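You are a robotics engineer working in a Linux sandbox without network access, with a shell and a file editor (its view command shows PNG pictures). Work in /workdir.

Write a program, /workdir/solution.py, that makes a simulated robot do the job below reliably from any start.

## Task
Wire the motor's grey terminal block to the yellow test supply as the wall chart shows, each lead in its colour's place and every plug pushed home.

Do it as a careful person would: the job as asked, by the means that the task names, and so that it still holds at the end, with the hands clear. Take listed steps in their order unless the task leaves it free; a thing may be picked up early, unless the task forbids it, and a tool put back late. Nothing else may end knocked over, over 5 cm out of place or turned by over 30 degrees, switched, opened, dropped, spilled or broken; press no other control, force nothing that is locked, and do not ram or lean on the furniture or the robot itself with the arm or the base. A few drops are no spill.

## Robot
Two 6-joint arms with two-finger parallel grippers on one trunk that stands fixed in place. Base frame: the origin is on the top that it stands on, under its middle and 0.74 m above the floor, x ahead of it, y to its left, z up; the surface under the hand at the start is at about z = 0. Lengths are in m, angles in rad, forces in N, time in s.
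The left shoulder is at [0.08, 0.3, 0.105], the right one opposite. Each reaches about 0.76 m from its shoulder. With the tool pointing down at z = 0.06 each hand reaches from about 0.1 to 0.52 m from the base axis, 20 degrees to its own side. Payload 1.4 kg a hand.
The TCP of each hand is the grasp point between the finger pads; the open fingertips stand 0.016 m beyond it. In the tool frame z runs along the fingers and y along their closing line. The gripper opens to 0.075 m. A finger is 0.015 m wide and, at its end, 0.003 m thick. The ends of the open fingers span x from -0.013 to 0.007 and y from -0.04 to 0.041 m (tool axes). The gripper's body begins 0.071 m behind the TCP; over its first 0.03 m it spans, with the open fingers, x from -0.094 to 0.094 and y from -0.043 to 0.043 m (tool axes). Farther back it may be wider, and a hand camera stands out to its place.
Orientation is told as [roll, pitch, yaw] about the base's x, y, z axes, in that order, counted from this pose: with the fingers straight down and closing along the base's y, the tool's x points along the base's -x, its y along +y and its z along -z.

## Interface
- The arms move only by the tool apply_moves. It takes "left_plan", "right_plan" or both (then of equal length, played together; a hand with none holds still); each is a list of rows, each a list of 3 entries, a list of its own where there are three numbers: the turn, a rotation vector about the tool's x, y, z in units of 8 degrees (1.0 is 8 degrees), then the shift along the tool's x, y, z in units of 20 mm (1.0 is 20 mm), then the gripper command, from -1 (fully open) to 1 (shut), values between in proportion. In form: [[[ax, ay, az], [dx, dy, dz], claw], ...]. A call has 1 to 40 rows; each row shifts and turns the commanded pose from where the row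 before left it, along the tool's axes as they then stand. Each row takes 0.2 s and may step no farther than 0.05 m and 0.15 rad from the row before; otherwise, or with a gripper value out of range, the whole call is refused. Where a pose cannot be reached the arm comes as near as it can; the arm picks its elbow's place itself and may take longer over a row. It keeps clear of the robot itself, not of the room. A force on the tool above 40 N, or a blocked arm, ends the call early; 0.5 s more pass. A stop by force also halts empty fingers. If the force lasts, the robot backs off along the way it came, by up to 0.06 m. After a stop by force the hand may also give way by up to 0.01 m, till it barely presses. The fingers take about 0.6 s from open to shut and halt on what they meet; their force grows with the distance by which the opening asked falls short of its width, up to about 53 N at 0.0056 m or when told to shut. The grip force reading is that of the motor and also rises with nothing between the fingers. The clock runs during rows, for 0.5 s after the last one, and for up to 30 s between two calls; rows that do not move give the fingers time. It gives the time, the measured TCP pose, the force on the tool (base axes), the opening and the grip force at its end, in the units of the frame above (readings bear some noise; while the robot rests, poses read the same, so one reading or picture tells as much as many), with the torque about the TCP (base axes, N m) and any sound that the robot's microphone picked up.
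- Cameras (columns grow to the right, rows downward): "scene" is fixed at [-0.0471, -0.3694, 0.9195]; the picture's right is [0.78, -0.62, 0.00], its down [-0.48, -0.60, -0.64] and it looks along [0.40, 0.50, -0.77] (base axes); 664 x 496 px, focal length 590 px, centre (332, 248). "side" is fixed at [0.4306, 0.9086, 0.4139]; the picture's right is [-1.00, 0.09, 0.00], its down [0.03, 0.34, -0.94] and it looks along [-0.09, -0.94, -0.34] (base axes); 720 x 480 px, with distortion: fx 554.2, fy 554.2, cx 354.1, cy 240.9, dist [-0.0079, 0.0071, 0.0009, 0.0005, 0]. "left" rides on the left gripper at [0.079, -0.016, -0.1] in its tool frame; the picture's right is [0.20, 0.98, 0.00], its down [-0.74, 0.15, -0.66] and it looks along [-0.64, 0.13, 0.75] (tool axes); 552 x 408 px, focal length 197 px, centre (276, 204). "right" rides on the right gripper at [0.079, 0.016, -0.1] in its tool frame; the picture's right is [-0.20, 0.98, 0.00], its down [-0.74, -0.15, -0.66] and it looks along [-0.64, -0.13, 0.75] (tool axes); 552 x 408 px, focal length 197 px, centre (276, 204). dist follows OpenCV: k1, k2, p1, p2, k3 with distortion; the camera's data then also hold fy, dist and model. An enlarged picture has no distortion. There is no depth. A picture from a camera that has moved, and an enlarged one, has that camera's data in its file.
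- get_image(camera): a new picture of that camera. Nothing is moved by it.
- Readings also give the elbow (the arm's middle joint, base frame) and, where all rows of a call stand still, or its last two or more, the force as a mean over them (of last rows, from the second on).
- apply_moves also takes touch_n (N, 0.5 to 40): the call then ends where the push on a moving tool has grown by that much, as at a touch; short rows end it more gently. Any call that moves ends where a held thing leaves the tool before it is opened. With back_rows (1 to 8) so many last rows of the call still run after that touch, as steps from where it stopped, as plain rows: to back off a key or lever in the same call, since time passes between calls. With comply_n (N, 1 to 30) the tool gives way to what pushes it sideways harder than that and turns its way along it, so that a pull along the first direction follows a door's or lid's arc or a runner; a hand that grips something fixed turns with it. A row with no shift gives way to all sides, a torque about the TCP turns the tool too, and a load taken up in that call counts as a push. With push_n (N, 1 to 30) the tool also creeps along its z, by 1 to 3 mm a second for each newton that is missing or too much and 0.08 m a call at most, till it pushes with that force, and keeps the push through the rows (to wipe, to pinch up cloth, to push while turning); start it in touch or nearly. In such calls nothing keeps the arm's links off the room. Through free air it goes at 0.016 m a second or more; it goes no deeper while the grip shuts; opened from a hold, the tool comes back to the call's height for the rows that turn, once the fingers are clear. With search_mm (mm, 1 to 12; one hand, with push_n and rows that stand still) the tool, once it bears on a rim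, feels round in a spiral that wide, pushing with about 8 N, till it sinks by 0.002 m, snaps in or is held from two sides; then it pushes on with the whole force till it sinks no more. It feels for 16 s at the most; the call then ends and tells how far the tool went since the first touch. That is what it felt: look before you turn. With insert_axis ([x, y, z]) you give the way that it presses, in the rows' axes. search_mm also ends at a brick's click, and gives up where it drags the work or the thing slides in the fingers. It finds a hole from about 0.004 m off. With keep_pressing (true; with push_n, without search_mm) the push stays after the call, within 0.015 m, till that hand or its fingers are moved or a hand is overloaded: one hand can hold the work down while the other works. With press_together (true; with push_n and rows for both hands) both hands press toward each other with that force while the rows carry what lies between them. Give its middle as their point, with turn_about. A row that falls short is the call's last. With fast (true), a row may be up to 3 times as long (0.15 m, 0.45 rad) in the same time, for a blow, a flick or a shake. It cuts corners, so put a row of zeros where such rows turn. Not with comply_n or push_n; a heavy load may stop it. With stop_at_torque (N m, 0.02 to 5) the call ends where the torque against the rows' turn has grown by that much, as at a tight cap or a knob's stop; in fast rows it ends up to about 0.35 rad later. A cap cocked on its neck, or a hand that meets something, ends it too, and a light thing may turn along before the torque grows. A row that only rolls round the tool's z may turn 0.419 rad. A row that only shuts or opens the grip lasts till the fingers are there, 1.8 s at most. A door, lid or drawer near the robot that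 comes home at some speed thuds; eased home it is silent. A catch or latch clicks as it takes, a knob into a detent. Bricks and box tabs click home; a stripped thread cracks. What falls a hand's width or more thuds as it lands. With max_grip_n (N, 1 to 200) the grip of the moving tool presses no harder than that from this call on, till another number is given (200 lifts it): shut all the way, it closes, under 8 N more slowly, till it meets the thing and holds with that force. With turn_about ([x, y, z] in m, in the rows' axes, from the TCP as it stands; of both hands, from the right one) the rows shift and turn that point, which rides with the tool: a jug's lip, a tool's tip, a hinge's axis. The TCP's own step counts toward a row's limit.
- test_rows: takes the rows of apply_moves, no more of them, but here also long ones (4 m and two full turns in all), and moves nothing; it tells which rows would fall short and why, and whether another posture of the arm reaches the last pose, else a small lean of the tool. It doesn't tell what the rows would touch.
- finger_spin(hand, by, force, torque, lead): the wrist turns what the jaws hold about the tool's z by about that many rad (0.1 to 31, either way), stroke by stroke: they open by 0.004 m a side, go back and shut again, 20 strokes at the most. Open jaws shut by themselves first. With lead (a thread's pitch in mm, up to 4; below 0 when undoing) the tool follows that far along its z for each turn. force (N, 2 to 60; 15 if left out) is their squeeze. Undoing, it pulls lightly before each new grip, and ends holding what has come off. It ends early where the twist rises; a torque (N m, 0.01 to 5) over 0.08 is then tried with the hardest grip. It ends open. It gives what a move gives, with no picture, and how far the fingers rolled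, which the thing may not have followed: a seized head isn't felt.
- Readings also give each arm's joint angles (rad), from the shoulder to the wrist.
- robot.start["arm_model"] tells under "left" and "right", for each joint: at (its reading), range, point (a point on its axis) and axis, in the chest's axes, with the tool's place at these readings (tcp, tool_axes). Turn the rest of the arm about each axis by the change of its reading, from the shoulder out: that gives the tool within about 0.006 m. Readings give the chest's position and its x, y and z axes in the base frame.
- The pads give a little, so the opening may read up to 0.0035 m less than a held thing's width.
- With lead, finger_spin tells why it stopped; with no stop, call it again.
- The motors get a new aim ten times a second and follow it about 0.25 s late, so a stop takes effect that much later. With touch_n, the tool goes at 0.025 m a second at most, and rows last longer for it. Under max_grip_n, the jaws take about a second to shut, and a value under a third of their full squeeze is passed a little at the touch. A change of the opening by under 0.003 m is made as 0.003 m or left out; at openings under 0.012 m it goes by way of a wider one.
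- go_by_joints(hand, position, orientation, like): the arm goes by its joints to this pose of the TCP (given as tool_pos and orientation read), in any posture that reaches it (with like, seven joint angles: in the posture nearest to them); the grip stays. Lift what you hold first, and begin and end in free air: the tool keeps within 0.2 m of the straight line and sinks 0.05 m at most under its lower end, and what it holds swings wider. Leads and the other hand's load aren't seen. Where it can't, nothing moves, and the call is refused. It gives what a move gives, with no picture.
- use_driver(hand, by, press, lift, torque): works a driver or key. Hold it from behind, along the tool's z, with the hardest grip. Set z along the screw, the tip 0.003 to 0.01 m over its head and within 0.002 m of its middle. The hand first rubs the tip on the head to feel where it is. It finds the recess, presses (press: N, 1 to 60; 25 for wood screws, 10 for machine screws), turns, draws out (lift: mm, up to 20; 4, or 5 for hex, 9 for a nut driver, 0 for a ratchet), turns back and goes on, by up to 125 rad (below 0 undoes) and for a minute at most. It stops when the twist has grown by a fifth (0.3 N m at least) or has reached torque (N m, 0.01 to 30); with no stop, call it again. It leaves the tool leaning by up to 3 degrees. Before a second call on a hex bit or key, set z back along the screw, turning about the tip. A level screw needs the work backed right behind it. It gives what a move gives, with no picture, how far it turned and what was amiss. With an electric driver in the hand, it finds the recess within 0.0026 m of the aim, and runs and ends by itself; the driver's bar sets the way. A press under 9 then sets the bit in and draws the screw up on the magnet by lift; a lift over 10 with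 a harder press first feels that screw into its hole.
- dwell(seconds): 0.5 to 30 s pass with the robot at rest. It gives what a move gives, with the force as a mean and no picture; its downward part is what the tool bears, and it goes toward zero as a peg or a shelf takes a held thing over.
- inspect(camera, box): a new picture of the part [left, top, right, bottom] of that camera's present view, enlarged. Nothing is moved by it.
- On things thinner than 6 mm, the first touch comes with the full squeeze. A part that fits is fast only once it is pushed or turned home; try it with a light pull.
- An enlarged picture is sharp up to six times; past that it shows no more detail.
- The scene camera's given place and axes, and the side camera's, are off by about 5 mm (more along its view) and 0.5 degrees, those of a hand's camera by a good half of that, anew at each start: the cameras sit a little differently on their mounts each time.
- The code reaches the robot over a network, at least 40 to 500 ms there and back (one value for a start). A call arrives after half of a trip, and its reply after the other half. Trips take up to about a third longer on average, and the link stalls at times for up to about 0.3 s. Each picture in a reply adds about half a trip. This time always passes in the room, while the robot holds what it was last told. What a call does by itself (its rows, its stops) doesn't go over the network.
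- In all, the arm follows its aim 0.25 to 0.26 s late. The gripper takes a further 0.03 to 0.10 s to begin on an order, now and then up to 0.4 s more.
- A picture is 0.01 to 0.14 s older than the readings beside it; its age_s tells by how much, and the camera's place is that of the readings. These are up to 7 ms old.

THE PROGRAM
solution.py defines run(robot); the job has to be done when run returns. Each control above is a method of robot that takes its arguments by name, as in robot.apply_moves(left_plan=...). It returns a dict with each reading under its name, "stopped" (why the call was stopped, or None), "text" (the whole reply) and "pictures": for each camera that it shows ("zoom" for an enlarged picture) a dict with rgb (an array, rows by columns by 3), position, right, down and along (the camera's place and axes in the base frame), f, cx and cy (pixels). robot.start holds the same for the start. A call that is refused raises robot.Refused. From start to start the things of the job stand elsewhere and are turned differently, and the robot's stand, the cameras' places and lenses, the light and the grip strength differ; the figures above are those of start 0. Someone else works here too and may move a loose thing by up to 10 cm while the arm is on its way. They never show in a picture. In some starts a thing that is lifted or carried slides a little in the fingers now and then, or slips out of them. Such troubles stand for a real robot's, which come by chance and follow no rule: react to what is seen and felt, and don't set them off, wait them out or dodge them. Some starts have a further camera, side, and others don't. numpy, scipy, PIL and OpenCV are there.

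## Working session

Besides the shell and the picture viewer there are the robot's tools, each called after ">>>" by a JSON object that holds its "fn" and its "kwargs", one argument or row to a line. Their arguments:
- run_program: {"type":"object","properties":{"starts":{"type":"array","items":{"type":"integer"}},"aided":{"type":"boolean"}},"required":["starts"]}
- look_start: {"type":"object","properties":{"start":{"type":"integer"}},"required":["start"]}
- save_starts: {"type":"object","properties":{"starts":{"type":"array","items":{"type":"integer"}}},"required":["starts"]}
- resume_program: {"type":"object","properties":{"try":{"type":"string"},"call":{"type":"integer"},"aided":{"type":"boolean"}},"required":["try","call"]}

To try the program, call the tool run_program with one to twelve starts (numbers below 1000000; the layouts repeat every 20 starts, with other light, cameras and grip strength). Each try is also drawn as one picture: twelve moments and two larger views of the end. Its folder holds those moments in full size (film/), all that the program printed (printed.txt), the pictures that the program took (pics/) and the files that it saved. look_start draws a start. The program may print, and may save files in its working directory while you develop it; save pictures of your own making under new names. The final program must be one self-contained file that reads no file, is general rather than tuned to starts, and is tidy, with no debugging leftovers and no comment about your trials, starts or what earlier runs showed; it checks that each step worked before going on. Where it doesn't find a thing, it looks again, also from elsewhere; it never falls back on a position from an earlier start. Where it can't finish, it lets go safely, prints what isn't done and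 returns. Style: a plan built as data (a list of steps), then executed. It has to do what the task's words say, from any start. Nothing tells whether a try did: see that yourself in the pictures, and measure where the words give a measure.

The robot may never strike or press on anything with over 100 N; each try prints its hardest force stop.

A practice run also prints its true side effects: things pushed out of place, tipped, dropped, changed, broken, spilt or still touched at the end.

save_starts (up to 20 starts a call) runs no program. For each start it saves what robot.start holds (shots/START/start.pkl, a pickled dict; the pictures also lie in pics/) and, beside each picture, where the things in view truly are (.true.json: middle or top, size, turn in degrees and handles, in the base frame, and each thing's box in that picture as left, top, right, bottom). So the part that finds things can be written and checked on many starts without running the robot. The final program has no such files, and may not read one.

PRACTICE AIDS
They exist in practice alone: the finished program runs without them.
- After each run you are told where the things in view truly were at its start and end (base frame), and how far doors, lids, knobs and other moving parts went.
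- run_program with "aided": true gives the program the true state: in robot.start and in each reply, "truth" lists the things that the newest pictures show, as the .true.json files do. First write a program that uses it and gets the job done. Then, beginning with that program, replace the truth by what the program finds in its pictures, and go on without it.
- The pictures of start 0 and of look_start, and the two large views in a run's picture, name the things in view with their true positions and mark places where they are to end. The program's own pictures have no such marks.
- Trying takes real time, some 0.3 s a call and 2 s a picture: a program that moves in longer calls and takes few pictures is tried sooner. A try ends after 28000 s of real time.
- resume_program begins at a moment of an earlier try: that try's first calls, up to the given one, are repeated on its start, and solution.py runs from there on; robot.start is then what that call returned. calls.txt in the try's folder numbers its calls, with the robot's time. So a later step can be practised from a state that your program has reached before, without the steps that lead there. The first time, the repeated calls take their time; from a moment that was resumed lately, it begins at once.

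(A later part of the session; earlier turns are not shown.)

```bash
cd /workdir; cat src/f_job.py src/i_plan.py src/z_dev.py
```

```text
# ---------------------------------------------------------------------------- looking around

SURVEY_BOXES = ((38, 0, 276, 176), (276, 0, 514, 176))


class Worker:
    """An arm with its camera: moves clear of things, looks, and calibrates itself."""

    def __init__(self, robot, hand):
        self.arm = Arm(robot, hand)
        self.camera = Camera(self.arm)
        self.bench = Bench(self.arm)
        self.sightings = []
        self.tips = self.white = self.tour = None
        self.load = np.zeros((0, 3))
        self.leads, self.guesses = {}, {}
        self.arm.jump(self.arm.joints())

    def room(self, q, opening=None, layer=0.04):
        """The distance of the hand and its load from the solids and from a layer of loose things."""
        place, axes = self.arm.forward(q)
        points = np.concatenate([self.arm.outline(q, self.arm.opening if opening is None else opening),
                                 place[..., None, :] + self.load @ np.swapaxes(axes, -1, -2)], -2)
        return np.minimum(self.bench.clearance(points), points[..., 2].min(-1) - layer)

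    def travel(self, goal, step=0.04):
        """Go to the goal through free air: arching over what is in the way, swinging round early or late."""
        arm, start, best = self.arm, self.arm.aim, None
        wanted = min(0.03, self.room(start) - 0.002, self.room(goal) - 0.002)
        least = min(0.04, arm.margin(start), arm.margin(goal))
        share, arch = np.linspace(0, 1, 5)[:, None], np.array([0, 1, 1, 1, 0])[:, None]
        detours = product((0, 0.08, 0.16, 0.3, -0.1), (0, 0.15, 0.3, 0.5), (0, 0.5, -0.5))
        for rise, outward, early in sorted(detours, key=np.linalg.norm):
            shares = np.clip(share + early * (1 - np.abs(2 * share - 1)) * [1, -1, -1, -1, -1, -1], 0, 1)
            knots = start + shares * (goal - start) - arch * [0, rise, outward, 0, 0, 0]
            way = np.linspace(knots[:-1], knots[1:], 4, endpoint=False)
            lack = max(wanted - self.room(way).min(), 0) + max(least - arm.margin(way).min(), 0) / 4
            if best is None or lack < best[0] - 1e-4:
                best = lack, knots
            if lack < 1e-4:
                break
        if best[0] > 0.02:
            raise Trouble('there is no free way')
        arm.play(arm.through(*best[1][1:], step=step) + [goal])
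        if np.linalg.norm(arm.pose()[0] - arm.forward(goal)[0]) > 0.04:
            raise Trouble('the hand is held back')

    def viewpoints(self, target, distance, rows=(80, 120)):
        """Joints from which the target shows in the free part of the picture, and the lines of sight."""
        roll, pitch, swing, row = grid(np.radians(np.arange(-90, 91, 22.5)), np.radians(np.arange(-60, 31, 10)),
                                       np.radians([-20, 0, 20]), rows)
        offset, turned = self.camera.mount()
        slopes = self.camera.whole.slopes(stack(WIDTH / 2, row))
        sight = unit(stack(slopes[:, 0], slopes[:, 1], 1.0)) @ turned.T
        axes = turn(2, heading(target - self.arm.base)) @ turn(1, pitch) @ turn(0, swing) @ turn(2, roll) @ HANG
        q = self.arm.inverse(target - apply(axes, offset + distance * sight), axes)
        sights = apply(axes, sight)
        usable = (self.arm.margin(q) > 0.08) & (sights[:, 2] < -0.65)
        usable[usable] = self.room(q[usable]) > 0.02
        return q[usable], sights[usable]

    def approach(self, q, shift, stop=0.0):
        """Travel to q shifted by so much, and come in straight until stop is left of the way."""
        near = self.arm.shifted(q, unit(shift) * stop)
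        path = self.arm.line(near, shift - unit(shift) * stop)
        self.travel(path[-1])
        self.arm.glide(path[::-1])

    def look_at(self, target, distance, sight=-UP, square=0.0, unlike=()):
        """Bring the camera to see the target, as nearly along this line of sight as it can.

        With square, the picture's width is kept across the bench; unlike are lines of sight to keep
        away from. Returns the line of sight, or None if it did not get there.
        """
        around = target + np.vstack([0.015 * level(np.arange(6) * np.pi / 3), 0 * UP]) + 0.002 * UP
        for stretch in (1, 1.25, 1.5, 2):
            q, sights = self.viewpoints(target, distance * stretch)
            if not len(q):
                continue
            eyes, axes = self.camera.pose(q)
            hidden = self.bench.hides(eyes[:, None], around).mean(-1)
            cost = (np.linalg.norm(sights - sight, axis=1) + 0.15 * np.linalg.norm(q - self.arm.aim, axis=1)
                    + square * np.abs(axes[:, 0, 0]) + 4 * hidden)
            for other in unlike:
                cost += 3 * np.maximum(0.6 - np.linalg.norm(sights - other, axis=1), 0)
            for best in np.argsort(cost)[:9:4]:
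                with suppress(Trouble):
                    self.travel(q[best])
                    return sights[best]
        return None

    def look_around(self, target, half_height, count=3):
        """Enlarged views of the target from different sides."""
        self.arm.grip(0)
        views, sights = [], []
        for angle in heading(target - self.arm.base) + np.arange(count) * 2 * np.pi / count:
            sight = self.look_at(target, 0.2, unit(0.4 * level(angle) - UP), unlike=sights)
            if sight is not None:
                sights.append(sight)
                views.append(self.camera.zoom(target, half_height))
        return views

    def find_row(self, row, guesses):
        """Look at the guessed places until the whole row of sockets is seen."""
        for guess in guesses:
            for aside in (0, 0.4, -0.4):
                if self.look_at(np.r_[guess[:2], row.top], 0.22, unit(np.array([0.5, aside, -1])), square=2) is None:
                    break
                view = self.camera.take((96, 0, 456, 266))
                points = dark_spots(view, row.top, row.radius)
                around = points[:, None] + 0.012 * level(np.arange(12) * np.pi / 6)
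                _, green, blue = np.moveaxis(sample(blur(view.rgb, 1), view.project(around)), -1, 0)
                yellow = np.sum(blue < 0.6 * green, axis=1) >= 3
                points = points[yellow == (row is self.bench.supply)]
                gaps = np.linalg.norm(points[:, None] - points, axis=2)
                points = points[(np.abs(gaps - row.pitch) < 0.25 * row.pitch).any(1)]
                if not len(points):
                    continue
                points, guess = points[np.argsort(-points[:, 1])], points.mean(0)
                steps = np.diff(points, axis=0)
                if len(points) == row.count and np.abs(steps - steps.mean(0)).max() < 0.2 * row.pitch:
                    row.pose = np.r_[guess, heading(steps.mean(0))]
                    return
        raise Trouble('the sockets are not found')

    def sight_rows(self, view):
        """Note the known sockets and holes that the view shows."""
        for row in self.bench.rows():
            for spot in dark_spots(view, row.top, row.radius):
                misses = np.linalg.norm(row.points() - spot, axis=1)
                if misses.min() < 0.35 * row.pitch:
                    self.sightings.append((row, np.argmin(misses), view.read, view.slopes(view.project(spot))))

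    def adjust(self):
        """Fit the joints' errors, the camera's mount and the rows to all sightings."""
        arm, camera, rows = self.arm, self.camera, self.bench.rows()
        owners, places, reads, slopes = zip(*self.sightings)
        firsts = np.cumsum([0] + [row.count for row in rows])
        index = [firsts[rows.index(row)] + place for row, place in zip(owners, places)]
        reads, slopes = np.array(reads), np.array(slopes)
        spread = np.r_[0.002, [0.05] * 5, [0.01] * 4, [0.003] * 3, [0.006] * 3]
        usual = np.r_[USUAL_ERRORS, np.zeros(6)]
        before = np.array([row.pose for row in rows])
        before[:, 2] = [row.top for row in rows]

        def misses(x):
            poses = x[16:].reshape(-1, 4)
            points = np.vstack([row.points(pose) for row, pose in zip(rows, poses)])[index]
            place, axes = camera.pose(reads + arm.error(reads, x[:10]), x[10:16])
            local = np.einsum('ni,nij->nj', points - place, axes)
            parts = [(local[:, :2] - slopes * local[:, 2:]) / 0.0006, (x[:16] - usual) / spread,
                     (poses - before) / [0.05, 0.05, 0.0004, 0.3]]
            if self.tips is not None:
                offset, turned = camera.mount(x[10:16])
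                local = (FINGERTIPS - offset) @ turned
                parts.append((local[:, :2] - self.tips * local[:, 2:]) / 0.0003)
            return np.concatenate([part.ravel() for part in parts])

        guess = np.r_[arm.errors, camera.errors, before.ravel()]
        x = least_squares(misses, guess, loss='soft_l1', f_scale=2, x_scale=0.01).x
        asked = arm.aim - arm.error(arm.aim - arm.error(arm.aim))
        arm.errors, camera.errors = x[:10], x[10:16]
        arm.aim = asked + arm.error(asked)
        for row, pose in zip(rows, x[16:].reshape(-1, 4)):
            row.pose = pose
        return 0.0006 * np.median(np.abs(misses(x)[:slopes.size]))

    def calibrate(self):
        """See the sockets from many postures, and the fingertips with them."""
        targets = [self.bench.socket(name) for name in ('N', 'F2', 'B2')]
        options = np.vstack([self.viewpoints(target, distance, rows=(100,))[0]
                             for target in targets for distance in (0.18, 0.25)])
        chosen = [self.arm.aim]
        for _ in range(12):
            gaps = np.linalg.norm((options[:, None] - np.array(chosen)) * [2, 1, 1, 1, 1, 0.5], axis=2)
            chosen.append(options[np.argmax(gaps.min(1))])
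        views, left = [], chosen[1:]
        while left:
            with suppress(Trouble):
                self.travel(left.pop(np.argmin([np.abs(q - self.arm.aim).max() for q in left])))
                views.append(self.camera.take(WIDE_BOX))
                self.sight_rows(views[-1])
            if len(self.sightings) > 4:
                self.adjust()
        self.tips = fingertips(views)
        self.white = self.bench.white(views)
        if len(self.sightings) < 15 or self.adjust() > 0.0015:
            raise Trouble('the pictures of the sockets do not agree')

    def survey_poses(self, ground):
        """A few postures from which all these points on the bench are seen well."""
        arm = self.arm
        yaw, out, high, pitch, roll = grid(np.radians(np.arange(-135, 136, 15)), np.arange(0.1, 0.5, 0.08),
                                           (0.14, 0.2), np.radians([-45, -25, 0, 20]), np.radians([-80, 0, 80]))
        q = arm.inverse(arm.base + out[:, None] * level(yaw) + np.outer(high, UP),
                        turn(2, yaw) @ turn(1, pitch) @ turn(2, roll) @ HANG)
        q = q[arm.margin(q) > 0.08]
        q = q[self.room(q, 0) > 0.035]
        place, axes = self.camera.pose(q)
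        way = ground - place[:, None]
        local = way @ axes
        pixels = self.camera.whole.centre + self.camera.whole.focal * local[..., :2] / np.maximum(local[..., 2:], 1e-3)
        seen = (np.abs(pixels - [276, 88]) < [225, 78]).all(-1) & (local[..., 2] > 0)
        seen &= ~self.bench.hides(place[:, None], ground)
        quality = seen * np.clip((-unit(way)[..., 2] - 0.5) / 0.25, 0, 1) * np.clip((0.45 - local[..., 2]) / 0.12, 0, 1)
        poses, covered = [], np.zeros(len(ground))
        while True:
            gains = np.maximum(quality - covered, 0).sum(1)
            if gains.max() < 0.015 * len(ground):
                return sorted(poses, key=lambda joints: joints[0])
            poses.append(q[np.argmax(gains)])
            covered = np.maximum(covered, quality[np.argmax(gains)])

    def survey(self):
        """Look over the bench; note where the leads lie and, the likeliest first, where plugs may."""
        bench = self.bench
        if self.tour is None:
            ground = bench.middle() + stack(*grid(np.arange(-0.22, 0.22, 0.025), np.arange(-0.38, 0.36, 0.025)), 0.005)
            self.tour = self.survey_poses(ground[bench.space(ground) > 0.01])
        if abs(self.tour[-1][0] - self.arm.aim[0]) < abs(self.tour[0][0] - self.arm.aim[0]):
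            self.tour.reverse()
        self.arm.jump(self.arm.aim)
        self.arm.grip(0)
        views = []
        for q in self.tour:
            with suppress(Trouble):
                self.travel(q)
                views += [self.camera.take(box) for box in SURVEY_BOXES]
        paints = [paint(view, self.white, view.focal / 0.27) for view in views]
        for colour in COLOURS:
            lead, fits = [], []
            for view, masks in zip(views, paints):
                rows, columns = np.nonzero(blur(masks[colour], 1.5)[::4, ::4] > 0.75)
                points = view.at_height(4.0 * stack(columns, rows), 0.004)
                lead.append(points[self.seen_well(view, points)])
                points = lumps(view, masks[colour], 0.008, 0.0038, 0.011)
                fits += [fit_plug([view], [masks[colour]], point) for point in points[self.seen_well(view, points)]]
            self.leads[colour] = np.unique(np.round(np.vstack(lead) / 0.004), axis=0) * 0.004
            self.guesses[colour] = []
            for plug, quality, sure in sorted(fits, key=lambda fit: -fit[1] - 0.05 * min(fit[2], 2)):
                if quality > 0.55 and all(np.linalg.norm((plug.middle - other)[:2]) > 0.018
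                                          for other in self.guesses[colour]):
                    self.guesses[colour].append(plug.middle)
        return views, paints

    def seen_well(self, view, points):
        steep = unit(view.place - points)[:, 2] > 0.5
        return steep & self.bench.on_bench(points) & self.bench.shows(view, points)

    def find_racks(self, views, paints):
        """Find the wooden racks in the survey, and take their holes into the calibration."""
        bench, masks = self.bench, [blur(masks['wood'], 2) for masks in paints]
        points = [lumps(view, mask, RACK_TOP, 0.008, 0.025) for view, mask in zip(views, masks)]
        points = np.vstack([some[self.seen_well(view, some)] for view, some in zip(views, points)])
        fits = []
        while len(points):
            fits.append(fit_rack(views, masks, points[0]))
            pose = fits[-1][0]
            points = points[1:][Solid(pose, pose[3], RACK_LENGTH, RACK_WIDTH, RACK_TOP).distance(points[1:]) > 0.02]
        for pose, quality in sorted(fits, key=lambda fit: -fit[1]):
            if quality > 0.68 and all(np.linalg.norm(pose[:2] - rack.pose[:2]) > 0.1 for rack in bench.racks):
                bench.racks.append(Row(4, RACK_PITCH, RACK_TOP, RACK_HOLE))
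                bench.racks[-1].pose = pose
        if not bench.racks:
            raise Trouble('no rack is found')
        for rack in bench.racks:
            for view in self.look_around(rack.pose[:3], 0.075, count=4):
                self.sight_rows(view)
        self.adjust()
        for rack in bench.racks:
            rack.proven = len({place for row, place, *_ in self.sightings if row is rack}) > 1


def locate_supply(robot):
    """Roughly where the scene camera shows yellow things on the bench, the largest first."""
    view = View(robot.start['pictures']['scene'])
    hue, saturation, value = cv2.split(cv2.cvtColor(cv2.GaussianBlur(view.rgb, (0, 0), 1), cv2.COLOR_RGB2HSV))
    yellow = np.uint8((hue >= 17) & (hue <= 35) & (saturation > 150) & (value > 60))
    _, _, stats, middles = cv2.connectedComponentsWithStats(cv2.morphologyEx(yellow, cv2.MORPH_OPEN, np.ones((5, 5))))
    points = view.at_height(middles[1:][np.argsort(-stats[1:, cv2.CC_STAT_AREA])], 0.7 * SUPPLY_TOP)
    return [point for point in points if 0.2 < point[0] < 0.6 and abs(point[1]) < 0.8]


def park(arm):
    """Draw the hand back and up, turned to its own side."""
    yaw = 0.7 * arm.side
    arm.jump(arm.inverse(arm.base + 0.22 * level(yaw) + 0.2 * UP, turn(2, yaw) @ turn(1, -0.4) @ HANG))


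# ---------------------------------------------------------------------------- the job

PLAN = [
    ('brown', 'L'), ('brown', 'F1'),
    ('green', 'E'), ('green', 'FR'),
    ('blue', 'N'), ('blue', 'B2'),
    ('black', 'B1'), ('black', 'F2'),
]
TRIES, TIME_LIMIT = 12, 6000


def set_up(robot):
    """Park the idle arm, and get the working arm to know the bench."""
    guesses = locate_supply(robot)
    park(Arm(robot, 'right'))
    wirer = Wirer(robot, 'left')
    supply = wirer.bench.supply
    wirer.find_row(supply, guesses)
    wirer.find_row(wirer.bench.block, [supply.pose[:3] + 0.245 * level(supply.pose[3])])
    wirer.calibrate()
    wirer.find_racks(*wirer.survey())
    return wirer


def execute(wirer, steps):
    """Do the steps; one that fails three times waits for the others. Checks all plugs at the end."""
    tries, plugged = Counter(), wirer.bench.plugged
    while wirer.arm.reply['t'] < TIME_LIMIT:
        waiting = [(colour, name) for colour, name in steps if name not in plugged and tries[name] < TRIES]
        if not waiting:
            return
        colour, name = min(waiting, key=lambda step: tries[step[1]] // 3)
        tries[name] += 1
        try:
            wirer.wire(colour, name)
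            if len(plugged) == len(steps):
                for name in SOCKETS:
                    wirer.check(plugged[name], name)
        except (Trouble, wirer.arm.robot.Refused) as trouble:
            print(f'{colour} to {name}: {trouble}')
            wirer.recover()


def main(robot):
    wirer = set_up(robot)
    execute(wirer, PLAN)
    for colour, name in PLAN:
        if name not in wirer.bench.plugged:
            print(f'Not done: the {colour} lead is not plugged into {name}.')


import sys; sys.path.insert(0,'/workdir')
import harness
def run(robot):
    robot=harness.Logged(robot); harness.trace(globals(),robot)
    try: dev(robot)
    except Exception:
        import traceback; robot.say(traceback.format_exc())
    robot.say('END',robot.wall,harness.time.time()-robot.t0,harness.time.process_time())
def dev(robot): main(robot)
TIME_LIMIT=2000
```

```bash
cd /workdir; cat src/g_handler.py
```

```text
# ---------------------------------------------------------------------------- handling the leads

Grasp = namedtuple('Grasp', 'cost joints opening tilt')
Find = namedtuple('Find', 'plug grasp crossed')
EASY = 1.5


def axes_around(axis):
    """Steep tool axes whose fingers close across this axis, and the axis' tilt in their plane."""
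    first = unit(np.cross(UP, axis) + [1e-3, 0, 0])
    swing, tilt = grid(np.radians(np.arange(0, 360, 10)), np.radians(np.arange(-90, 106, 7.5)))
    y = unit(np.outer(np.cos(swing), first) + np.outer(np.sin(swing), np.cross(axis, first)))
    across = np.cross(y, axis)
    axes = stack(np.outer(np.sin(tilt), axis) + np.cos(tilt)[:, None] * across, y,
                 np.outer(np.cos(tilt), axis) - np.sin(tilt)[:, None] * across)
    steep = axes[:, 2, 2] < -0.7
    return Rotation.from_matrix(axes[steep]).as_matrix(), tilt[steep]


def spaced(points, gap, count):
    """The first points that keep this gap from one another."""
    chosen = []
    for point in points:
        if len(chosen) < count and all(np.linalg.norm((point - other)[:2]) > gap for other in chosen):
            chosen.append(point)
    return chosen


class Handler(Worker):
    """Picks plugs up, and moves leads by their cords."""

    def __init__(self, robot, hand):
        super().__init__(robot, hand)
        self.colour = self.held = self.cord_side = None
        self.tried = {colour: [] for colour in COLOURS}

    def anchor(self, colour):
        """Where the lead is plugged in, or None."""
        names = [name for name, plugged in self.bench.plugged.items() if plugged == colour]
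        return self.bench.socket(names[0]) + 0.011 * UP if names else None

    def tension(self, colour, points, trail=0.0):
        """How far the points lie beyond what the lead easily spans, held so far from its loose end."""
        anchor = self.anchor(colour)
        if anchor is None:
            return np.zeros(points.shape[:-1])
        return np.maximum(np.linalg.norm(points - anchor, axis=-1) - 0.8 * (CORD_LENGTH - trail), 0)

    def crowding(self, points, colour, reach):
        """How near the leads of other colours lie to each of the points, from 0 to 1."""
        leads = np.vstack([self.leads[other] for other in COLOURS if other != colour] + [[9, 9, 9]])
        return np.maximum(1 - cKDTree(leads[:, :2]).query(points[..., :2])[0] / reach, 0)

    def failures(self, colour, points):
        """How often the lead was reached for at each of the points, and still lies there."""
        return sum(np.linalg.norm((points - other)[..., :2], axis=-1) < 0.015 for other in self.tried[colour])

    def clutter(self, views, middle, reach):
        """The views' masks, and for each colour the points that its lead takes up."""
        paints = [paint(view, self.white, view.scale(middle)) for view in views]
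        points = {colour: hull(views, [masks[colour] for masks in paints], middle, reach) for colour in COLOURS}
        return paints, {colour: some[self.bench.space(some) > 0.003] for colour, some in points.items()}

    def examine(self, colour, guess):
        """The plug near the guess with its best grasp, or None if there is no plug."""
        for count in (3, 4):
            views = self.look_around(guess, 0.055, count)
            if len(views) < 2:
                continue
            paints, clutter = self.clutter(views, guess, 0.05)
            plug, quality, sure = fit_plug(views, [masks[colour] for masks in paints], guess)
            if quality < 0.5:
                return None
            if quality > 0.66 and sure > 0.7:
                for own in {colour, 'black'}:
                    clutter[own] = clutter[own][~np.any([plug.covers(view, clutter[own]) for view in views], 0)]
                if abs(plug.axis[2]) < 0.15 and plug.middle[2] < BODY_RADIUS + 0.006:
                    plug = Plug(np.r_[plug.middle[:2], BODY_RADIUS], unit(plug.axis * [1, 1, 0]), plug.boss)
                points = np.vstack(list(clutter.values()))
                over = from_segment(points, plug.along(0) + 0.007 * UP, plug.tip() + 0.004 * UP) < 0.006
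                return Find(plug, self.plan_grasp(plug, points), over.sum() > 8)
            guess = plug.middle
        return None

    def trouble_with(self, colour, find):
        """How hard the plug is to take; infinite if it has no grasp, or has resisted twice."""
        failures = self.failures(colour, find.plug.middle)
        if not find.grasp or failures > 1:
            return np.inf
        return find.grasp.cost + 1.5 * find.crossed + 3 * find.plug.axis[2] + 2 * failures

    def find_plugs(self, colour, count):
        """The lead's loose plugs at so many of the guessed places, up to one that is easy to take."""
        known = [self.bench.socket(name) for name in self.bench.plugged]
        finds, loose = [], 2 if self.anchor(colour) is None else 1
        for guess in self.guesses[colour][:count]:
            find = self.examine(colour, guess)
            if find and all(np.linalg.norm((find.plug.middle - other)[:2]) > 0.012 for other in known):
                known.append(find.plug.middle)
                finds.append(find)
                if len(finds) == loose or self.trouble_with(colour, find) < EASY:
                    break
        return sorted(finds, key=lambda find: self.trouble_with(colour, find))

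    def best_grasp(self, point, axes, tilts, cost, clutter, openings):
        """Of the tool's axes with the pads at the point, the cheapest with room for the fingers."""
        arm = self.arm
        places = point - apply(axes, PAD)
        ends = stack(*grid(FINGER[0, 1:3], (-0.01, 0.01), FINGER[0, 0]))
        sunk = np.maximum(-(places[:, None] + ends @ np.swapaxes(axes, 1, 2))[..., 2].min(1), 0)
        places = places + sunk[:, None] * UP
        q = arm.inverse(places, axes)
        margin = np.minimum(arm.margin(q), arm.margin(arm.inverse(places + 0.03 * UP, axes)))
        cost = (cost + 2 * (1 + axes[:, 2, 2]) + 2 * np.abs(axes[:, 2, 1]) + 150 * sunk
                + 5 * np.maximum(0.12 - margin, 0) + 3 * np.maximum(1.1 - q[:, 2], 0))
        best = None
        usable = np.flatnonzero((margin > 0.04) & (sunk < 0.0035))
        for k, (worse, opening) in product(usable[np.argsort(cost[usable])][:150], enumerate(openings)):
            outline = arm.outline(q[k], opening)
            room = min(self.bench.clearance(outline), outline[-len(PALM):, 2].min() - 0.012)
            caught = fingers_meet((clutter - places[k]) @ axes[k], opening, 0.0015).sum()
            total = cost[k] + 0.4 * worse + caught / 8 + 300 * max(0.005 - room, 0)
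            if room > 0.0015 and caught < 16 and (best is None or total < best.cost):
                best = Grasp(total, q[k], opening, tilts[k])
        return best

    def plan_grasp(self, plug, clutter):
        """How to take the plug by its rear end, or None."""
        axes, tilts = axes_around(plug.axis)
        boss = plug.outlet() - np.outer((0, 0.004, 0.008), plug.boss) - 0.8 * BOSS_RADIUS * plug.axis
        free = ~fingers_meet((boss - plug.along(HOLD)) @ axes + PAD, 0.02, 0).any(1)
        cost = 0.25 * np.abs(tilts - 0.26) + 1.5 * np.maximum(-1.3 - tilts, 0) + 0.8 * (1 - np.abs(axes[:, :, 1] @ plug.boss))
        return self.best_grasp(plug.along(HOLD), axes[free], tilts[free], cost[free], clutter, (0.026, 0.021))

    def way_up(self, q):
        """The steepest way up that keeps in the plane of the fingers."""
        closing = self.arm.forward(q)[1][:, 1]
        return unit(UP - closing[2] * closing)

    def reach_for(self, grasp):
        self.arm.grip(grasp.opening)
        self.approach(grasp.joints, 0.07 * self.way_up(grasp.joints), stop=0.03)

    def close_on(self, q):
        """From just above, bring the open fingers down to q and shut them; returns the width."""
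        arm, up = self.arm, self.way_up(q)
        place, axes = arm.forward(q)
        goal = place + axes @ PAD
        arm.settle(arm.shifted(q, 0.026 * up))
        for within, above in ((0.001, 0.006), (0.0006, -0.005 if goal[2] < 0.011 else 0)):
            arm.trim(PAD, goal, up, within)
            arm.glide(arm.line(arm.aim, up * ((goal - arm.place_of(PAD))[2] / up[2] + above), step=0.006))
        return arm.grip(0, 20)

    def rise(self, height, aside=0 * UP):
        """Lift the fingers' ends to this height."""
        q = self.arm.joints()
        lift = max(height - self.arm.place_of(PAD)[2], 0.005)
        self.arm.glide(self.arm.line(q, lift * self.way_up(q) + aside))

    def take(self, colour, find):
        """Grip the plug by its rear end."""
        arm, (plug, grasp, _) = self.arm, find
        self.reach_for(grasp)
        view = self.camera.zoom(plug.middle, 0.035)
        seen, quality = refit_plug(view, paint(view, self.white, view.scale(plug.middle))[colour], plug)
        if quality < 0.45:
            raise Trouble('the plug has moved')
        place, axes = arm.forward(grasp.joints)
        spin = turn(2, heading(seen.axis) - heading(plug.axis))
        q = arm.inverse(seen.along(HOLD) + spin @ (place - plug.along(HOLD)), spin @ axes)
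        if arm.margin(q) < 0.01:
            raise Trouble('the plug is out of reach')
        self.close_on(q)
        self.check_grip()
        arm.grip(0)
        self.colour, self.cord_side = colour, np.sign(plug.boss @ axes[:, 1])
        self.take_hold(held_plug(np.array([grasp.tilt, 0, 0, HOLD, 0])))

    def pick(self, colour, find):
        """Take the plug and lift it, drawing it from under a cord that crosses it."""
        self.tried[colour].append(find.plug.middle)
        self.take(colour, find)
        back = -0.045 * find.plug.axis * [1, 1, 0]
        if find.crossed and self.bench.clearance(self.arm.outline(self.arm.aim, 0.013) + back + 0.015 * UP) > 0.005:
            self.rise(find.plug.middle[2] + 0.015, back)
        self.rise(max(0.09, find.plug.middle[2] + 0.05))
        self.check_grip()
        self.tried[colour].pop()

    def take_hold(self, held):
        self.held = held
        self.load = np.array([held.tip(), held.along(BODY_LENGTH)])

    def check_grip(self):
        if not 0.0095 < self.arm.reading('grip_width') < 0.0142:
            raise Trouble('the plug is not between the fingers')

    def follow_cord(self, colour, plug):
        """The lead's points and how far along it they lie from the plug, or from a loose end."""
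        points, anchor = self.leads[colour], self.anchor(colour)
        if len(points) < 10:
            raise Trouble('the lead is not found')
        gaps = distance_matrix(points, points)
        steps = gaps * np.where(gaps > 0.012, 3, 1)

        def along(start):
            away = np.linalg.norm((points - start)[:, :2], axis=1)
            return away.min() + dijkstra(steps, indices=np.argmin(away))

        if plug:
            return points, along(plug.outlet())
        reach = along(points[np.argmax((gaps < 0.1).sum(1))] if anchor is None else anchor)
        return points, along(points[np.argmax(reach * (reach < 1.2 * CORD_LENGTH))])

    def plan_pinch(self, colour, guess):
        """How to take the cord near the guess, or None."""
        views = self.look_around(guess, 0.045)
        if len(views) < 2:
            return None
        clutter = self.clutter(views, guess, 0.04)[1]
        own, grasps = clutter.pop(colour), []
        away = np.linalg.norm((own - guess)[:, :2], axis=1)
        for point in spaced(own[np.argsort(away)][:np.sum(away < 0.025)], 0.006, 10):
            near = own[np.linalg.norm((own - point)[:, :2], axis=1) < 0.009]
            middle = near.mean(0)
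            spreads, ways = np.linalg.eigh(np.cov(near[:, :2].T, bias=True))
            if len(near) < 10 or spreads[0] > 0.0022 ** 2 or spreads[1] < 0.0035 ** 2:
                continue
            axis = np.r_[ways[:, 1], 0]
            others = np.vstack([*clutter.values(), own[np.abs((own - middle) @ np.cross(UP, axis)) > 0.006]])
            axes, tilts = axes_around(axis)
            cost = 20 * np.linalg.norm((middle - guess)[:2]) + 4 * np.abs(axes[:, 2, 1])
            pad = np.r_[middle[:2], max(middle[2] - 0.004, BODY_RADIUS)]
            grasps.append(self.best_grasp(pad, axes, tilts, cost, others, (0.02,)))
        return min(filter(None, grasps), key=lambda grasp: grasp.cost, default=None)

    def fetch(self, colour, plug):
        """Take the cord near a plug that cannot be taken itself, and lay that end down in the open."""
        arm = self.arm
        points, trails = self.follow_cord(colour, plug)
        out = np.linalg.norm(points - arm.base, axis=1)
        cost = (10 * np.abs(trails - 0.06) + 100 * np.maximum(0.035 - trails, 0)
                + 60 * np.maximum(np.abs(out - 0.33) - 0.16, 0) + 100 * np.maximum(0.025 - self.bench.space(points), 0)
                + self.crowding(points, colour, 0.02) + self.failures(colour, points))
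        for guess in spaced(points[np.argsort(cost)], 0.03, 3):
            self.tried[colour].append(guess)
            grasp = self.plan_pinch(colour, guess)
            if grasp:
                break
        else:
            raise Trouble('the cord cannot be taken')
        trail = min(trails[np.argmin(np.linalg.norm(points - guess, axis=1))], CORD_LENGTH / 2)
        self.reach_for(grasp)
        if not 0.001 < self.close_on(grasp.joints) < 0.0055:
            raise Trouble('the cord is not between the fingers')
        self.colour = colour
        self.rise(min(trail, 0.08) + 0.07)
        self.lay_down(trail)

    def lay_down(self, trail=0.0):
        """Put down in the open the plug that is held, or that trails the fingers by so much cord."""
        arm, bench, colour = self.arm, self.bench, self.colour
        out, yaw, way = grid(np.arange(0.2, 0.39, 0.03), np.radians(np.arange(-90, 91, 6)), np.arange(8) * np.pi / 4)
        spots = arm.base + out[:, None] * level(yaw)
        hang = min(trail, 0.08)
        ends, above = spots + hang * level(way), spots + (hang + 0.06) * UP
        rest = self.anchor(colour)
        rest = np.vstack([self.leads[colour], arm.place_of(PAD)]).mean(0) if rest is None else rest
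        axes = turn(2, yaw + arm.aim[5]) @ HANG
        low = 0.012 + 0 * yaw if self.held is None else np.maximum(0.012, 0.003 - axes[:, 2] @ (self.held.tip() - PAD))
        q = arm.inverse(ends + low[:, None] * UP - apply(axes, PAD), axes)
        cost = (40 * np.maximum(0.07 - bench.space(spots), 0) + 60 * np.maximum(0.05 - bench.space(ends), 0)
                + 2 * self.crowding(spots, colour, 0.06) + 30 * self.tension(colour, above, trail)
                + 4 * np.linalg.norm(spots - bench.middle(), axis=1) + 1.5 * np.linalg.norm(spots - arm.place_of(PAD), axis=1)
                - 0.5 * dot(level(way), unit(rest - spots)) + 20 * np.maximum(0.1 - arm.margin(q), 0))
        best = np.argmin(cost)
        self.approach(q[best], above[best] - ends[best])
        self.let_go()

    def let_go(self):
        self.arm.relax()
        self.arm.grip(0.026)
        self.held, self.colour, self.load = None, None, np.zeros((0, 3))
        self.rise(max(0.09, self.arm.place_of(PAD)[2] + 0.04))

    def recover(self):
        """Lay down what the hand still holds, or else set it down where it is, and lift the hand."""
        arm = self.arm
        if self.colour and arm.reading('grip_width') > 0.001:
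            with suppress(Trouble, arm.robot.Refused):
                self.rise(0.12)
                return self.lay_down()
            with suppress(Trouble, arm.robot.Refused):
                arm.glide(arm.line(arm.joints(), -max(self.room(arm.joints(), layer=0), 0.002) * UP))
        with suppress(Trouble, arm.robot.Refused):
            self.let_go()
```

```bash
cd /workdir; cat src/h_wirer.py
```

```text
# ---------------------------------------------------------------------------- plugging in

PIVOT_HEIGHT = 0.009
PUSH = [(8, -1), (13, -1), (16, -1), (17, 0.002)] + [  # forces (N), and how deep the pin must be for each (m)
    (force, 0.009) for force in (20, 24, 27, 30, 32, 34)]


def upright_axes(axis, roll):
    """The tool's axes with which an axis in the tool points straight down, for each roll."""
    hung = HANG @ axis
    return turn(2, roll) @ from_vector(unit(np.cross(hung, -UP) + 1e-12) * np.arccos(-hung[2])) @ HANG


def tilt_of(held):
    return np.arctan2(held.axis[0], held.axis[2])


class Wirer(Handler):
    """Turns plugs upright and plugs them in."""

    def __init__(self, robot, hand):
        super().__init__(robot, hand)
        self.held_views = []

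    def see_held(self, box, tilts, least, fresh=False):
        """Measure how the plug sits in the fingers, from this view and the earlier ones."""
        self.check_grip()
        view = self.camera.take(box).moved(*self.camera.mount())
        self.held_views = ([] if fresh else self.held_views[-2:]) + [view]
        masks = [paint(view, self.white, 2.5 * view.scale(PAD))[self.colour] for view in self.held_views]
        held, quality = fit_held(self.held_views, masks, np.radians(tilts))
        if quality > least:
            self.take_hold(held)
        return quality > least

    def pivot_path(self, contact, inward, side, leans, slants):
        """The joints that bring the pin to the contact, right the plug about it, and then the tool."""
        lean = np.interp((0, 0, 0, 0, 0.1, 0.35, 0.6, 0.85, 1), (0, 1), leans)[:, None]
        slant = np.interp((0, 0, 0.22, 0.47, 0.72, 0.9, 1, 1, 1), (0, 1), slants)[:, None]
        x, z = side * (np.cos(lean) * inward - np.sin(lean) * UP), -np.cos(lean) * UP - np.sin(lean) * inward
        axes = stack(x, np.cross(z, x), z)
        pads = contact - np.linalg.norm(self.held.tip() - PAD) * (np.sin(slant) * inward - np.cos(slant) * UP)
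        pads[0] -= 0.012 * inward
        return self.arm.inverse(pads - apply(axes, PAD), axes)

    def plan_pivot(self, target):
        """The best path on any rack that turns the plug in the fingers to the target tilt."""
        arm, tilt, best = self.arm, tilt_of(self.held), None
        side, sweep = (1 if tilt > target else -1), abs(tilt - target)
        firsts = [slant for slant in np.radians([45, 35, 54, 62, 25, 72]) if abs(side * tilt - slant) < 0.95]
        for rack, facing, along, (worse, first), last in product(
                self.bench.racks, (-1, 1), np.arange(-0.06, 0.061, 0.01), enumerate(firsts[:4]), np.radians([12, 24])):
            first = min(first, last + sweep)
            inward = facing * level(rack.pose[3] + np.pi / 2)
            contact = np.r_[rack.pose[:2], PIVOT_HEIGHT] + along * level(rack.pose[3]) - (RACK_WIDTH / 2 + PIN_RADIUS) * inward
            path = self.pivot_path(contact, inward, side, (side * tilt - first, side * target - last), (first, last))
            margin = arm.margin(path).min()
            if margin < 0.05 or not rack.proven:
                continue
            outline = arm.outline(path, 0.013)
            room = min(self.bench.clearance(outline).min(), outline[..., 2].min() - 0.008)
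            ground = contact - np.outer(np.arange(-0.01, 0.05, 0.01), inward)
            cost = (10 * max(0.2 - margin, 0) + 100 * max(0.02 - room, 0) + 3 * max(1.1 - path[:, 2].min(), 0)
                    + 0.3 * worse + 50 * self.tension(self.colour, contact)
                    + 2 * self.crowding(ground, self.colour, 0.03).max() + 2 * np.linalg.norm(contact - arm.place_of(PAD)))
            if room > 0.004 and (best is None or cost < best[0]):
                best = cost, path, contact, inward
        if best is None:
            raise Trouble('no rack can be reached to turn the plug on')
        return best[1:]

    def loosen(self):
        """Ease the grip so far that the plug can turn in it."""
        for _ in range(3):
            self.arm.grip(0, 6)
            if self.arm.reading('gripper_force') < 13:
                return
            self.arm.grip(0)

    def pivot(self, target):
        """Lean the pin on a rack with a light grip, so that the plug turns in the fingers."""
        arm, lever = self.arm, np.linalg.norm(self.held.tip() - PAD)
        path, contact, inward = self.plan_pivot(target)
        places, axes = arm.forward(path)
        gaps = (contact - places - axes @ PAD) @ inward
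        self.approach(path[0], 0.06 * UP)
        self.loosen()
        force = lift = 0.0
        for count in range(len(path) + 1):
            before, after = np.minimum((count, count + 1), len(path) - 1)
            pad, rates = arm.place_of(PAD), inward @ arm.jacobian(path[after], PAD)
            gap = (contact - pad) @ inward
            lack = 0.8 * (gap - gaps[before]) / (rates @ (rates / STIFFNESS))
            force = np.clip(force + lack + 2 * (count == 1), 0, 8 * (count > 0))
            height = PIVOT_HEIGHT + np.sqrt(lever ** 2 - np.clip(gap, 0, gaps[1]) ** 2)
            lift = np.clip(lift + 0.5 * (height - pad[2]), -0.012, 0.008)
            goal = arm.shifted(path[after], lift * UP)
            arm.glide([goal + share * (path[before] - path[after]) for share in (2 / 3, 1 / 3, 0)], force * rates)
        arm.relax()
        arm.grip(0)
        self.take_hold(held_plug(np.array([target, 0, 0, HOLD, 0])))
        arm.glide(arm.line(arm.joints(), 0.005 * UP - 0.015 * inward))
        self.rise(0.1)

    def plan_insertion(self, held, socket):
        """The cost and the tool's axes for putting the plug, held like this, into the socket."""
        arm = self.arm
        axes = upright_axes(held.axis, np.radians(np.arange(0, 360, 5)))
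        hover, touch, home = (arm.inverse(socket + height * UP - apply(axes, held.tip()), axes)
                              for height in (0.02, 0, -PIN_LENGTH))
        margin = np.min([arm.margin(q) for q in (hover, touch, home)], 0)
        room = self.bench.clearance(arm.outline(home, 0.026))
        cord = self.cord_side * axes[:, :, 1] @ self.bench.front()
        rim = socket + DISC_RADIUS * level(np.arange(8) * np.pi / 4) + 0.002 * UP
        cost = (1 - cord + 15 * np.maximum(0.15 - margin, 0) + 100 * np.maximum(0.01 - room, 0)
                + 8 * np.maximum(1.25 - touch[:, 2], 0) + 3 * self.bench.hides(self.camera.pose(touch)[0][:, None], rim).mean(1))
        cost[(margin < 0.04) | (room < 0.003) | (touch[:, 2] < 1.0)] = np.inf
        return cost.min(), axes[np.argmin(cost)]

    def turn_upright(self, name):
        """Turn the plug in the fingers until the socket can be reached with it upright."""
        socket = self.bench.socket(name)
        targets = np.radians([16, 20, 24, 28, 32, 36])
        costs = [np.mean([self.plan_insertion(held_plug(np.array([target + off, 0, 0, HOLD, 0])), socket)[0]
                          for off in (-0.06, 0.06)]) + 4 * target for target in targets]
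        for tries_left in (3, 2, 1, 0):
            for again in (False, True):
                if again:
                    yaw = self.arm.aim[0] + 0.2 * np.sign(heading(socket - self.arm.base) - self.arm.aim[0])
                    self.travel(self.arm.inverse(self.arm.base + 0.25 * level(yaw) + 0.15 * UP,
                                                 turn(2, yaw) @ turn(1, -0.3) @ HANG))
                if self.see_held(HAND_BOX, np.arange(-120, 121, 4), 0.4, fresh=True) or tries_left == 3:
                    break
            else:
                raise Trouble('the plug is not seen in the fingers')
            if 0.08 < tilt_of(self.held) < 0.72 and self.plan_insertion(self.held, socket)[0] < np.inf:
                return
            if tries_left:
                self.pivot(targets[np.argmin(costs) if tilt_of(self.held) > -0.6 else 0])
        raise Trouble('the plug does not turn upright')

    def see_socket(self, socket):
        """Where the socket shows from here; where it was known to be if it is hidden."""
        seen, quality = fit_socket(self.camera.zoom(socket, 0.02), socket, 0.006)
        return seen if quality > 0.3 else socket

    def see_pin(self, fresh=False):
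        tilts = np.degrees(tilt_of(self.held)) + np.arange(-24, 25, 3)
        return self.see_held(HELD_BOX, tilts, 0.5, fresh)

    def hover(self, socket):
        """Settle with the pin above the socket."""
        arm = self.arm
        cost, axes = self.plan_insertion(self.held, socket)
        if cost == np.inf:
            raise Trouble('the socket is out of reach')
        q = arm.inverse(socket - axes @ self.held.tip(), axes)
        q[1] += 0.02 / arm.jacobian(q, self.held.tip())[2, 1]
        if np.abs(q - arm.aim).max() > 0.3:
            self.approach(q, 0.015 * UP + 0.07 * self.bench.front())
        arm.settle(q)

    def sweep(self, socket):
        """Draw the pin closely over the socket, to brush off a cord that may lie on it."""
        arm, tip, front = self.arm, self.held.tip(), self.bench.front()
        arm.nod(tip, socket[2] + 0.015)
        arm.glide(arm.line(arm.joints(), -0.018 * front))
        arm.nod(tip, socket[2] + 0.001)
        arm.glide(arm.line(arm.joints(), 0.06 * front, step=0.008))
        self.rise(arm.place_of(PAD)[2] + 0.025)

    def press(self, place, axes, force):
        """Press down along the pin, which stands at this place; tells whether the plug snapped home."""
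        arm, tip = self.arm, self.held.tip()
        q = arm.inverse(np.r_[place[:2], arm.place_of(tip)[2]] - axes @ tip, axes)
        goal = q - force * arm.jacobian(q, tip)[2] / STIFFNESS
        return 'snap' in arm.play(arm.through(goal, step=0.008) + [goal])

    def push(self, place, axes):
        """Press ever harder while the pin goes in, then ease off; tells whether the plug is home."""
        arm, home = self.arm, False
        for force, deep in PUSH:
            off = arm.place_of(self.held.tip()) - place
            if home or np.hypot(*off[:2]) > 0.003 + force / 6000 or -off[2] < deep:
                break
            home = self.press(place, axes, force)
        for force in (22, 15, 6, 0, -3, 0) if home else (force / 2, 5, 0):
            self.press(place, axes, force)
        return home

    def peck(self, socket, bias):
        """Set the pin on the socket's mouth and push; returns whether it went home, and its aim's error."""
        arm, tip = self.arm, self.held.tip()
        for _ in range(2):
            socket = self.see_socket(socket)
            if not arm.trim(tip, socket + bias):
                break
        arm.nod(tip, socket[2] - 0.005, tries=1)
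        place, axes = arm.pose()
        view, landed = self.camera.zoom(socket, 0.02), place + axes @ tip
        if self.push(np.r_[landed[:2], socket[2]], axes):
            return True, bias
        arm.relax()
        self.check_grip()
        if arm.place_of(tip)[2] < socket[2] - 0.009:
            raise Trouble('the plug does not snap home')
        seen, quality = fit_socket(view, socket, 0.005)
        truly = view.at_height(view.project(landed), socket[2] + RING_HEIGHT)
        return False, ((landed - truly + (seen - socket) * (quality > 0.3)) * [1, 1, 0]).clip(-0.004, 0.004)

    def insert(self, name):
        """Guide the upright plug into the socket by eye, push it home and let go."""
        arm, socket = self.arm, self.bench.socket(name)
        for again in (False, True):
            if again:
                self.sweep(socket)
            for fresh in (True, False):
                self.hover(socket)
                if not self.see_pin(fresh):
                    raise Trouble('the plug is not seen in the fingers')
                socket = self.see_socket(socket)
            arm.trim(self.held.tip(), socket, within=0.001)
            away, bias = level(heading(socket - self.camera.whole.place)), 0 * UP
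            for count, guess in enumerate((0, 0, 0.0015, -0.0015)):
                arm.nod(self.held.tip(), socket[2] + 0.007)
                self.see_pin(fresh=count > 0)
                home, bias = self.peck(socket, bias + guess * away)
                if home:
                    self.bench.plugged[name] = self.colour
                    return self.let_go()
        raise Trouble('the pin does not find the socket')

    def wire(self, colour, name):
        """Try to put a loose plug of this lead into the socket, or else to bring one within reach."""
        finds = self.find_plugs(colour, 2)
        if not finds or self.trouble_with(colour, finds[0]) > 2 * EASY:
            self.survey()
            finds = self.find_plugs(colour, 4)
        self.guesses[colour] = []
        if not finds or self.trouble_with(colour, finds[0]) == np.inf:
            return self.fetch(colour, finds[len(self.tried[colour]) % len(finds)].plug if finds else None)
        self.pick(colour, finds[0])
        self.turn_upright(name)
        self.insert(name)

    def stands_home(self, colour, name):
        """Look whether the plug stands in its socket, all the way down."""
        top, views, sights = self.bench.socket(name) + BODY_LENGTH * UP, [], []
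        middle = top - BODY_LENGTH / 2 * UP
        self.arm.grip(0)
        for aside in (-0.5, 0.5):
            sight = self.look_at(top, 0.17, unit(-self.bench.front() + aside * level(self.bench.block.pose[3]) - UP), unlike=sights)
            sights += [] if sight is None else [sight]
            views.append(self.camera.zoom(middle, 0.035))
        gap, quality = fit_standing(views, [paint(view, self.white, view.scale(top))[colour] for view in views], middle)
        return quality > 0.4 and gap < 0.004

    def check(self, colour, name):
        """Push the plug home again if it has risen; one that has come out counts as loose."""
        if self.stands_home(colour, name):
            return
        socket = self.bench.socket(name)
        del self.bench.plugged[name]
        find = self.examine(colour, socket + 0.02 * UP)
        if find and find.plug.axis[2] < -0.9 and np.linalg.norm((find.plug.middle - socket)[:2]) < 0.006:
            self.bench.plugged[name] = colour
            if find.grasp:
                self.take(colour, find)
                place, axes = self.arm.pose()
                self.push(place + axes @ self.held.tip() + PIN_LENGTH * UP, axes)
                self.let_go()
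```

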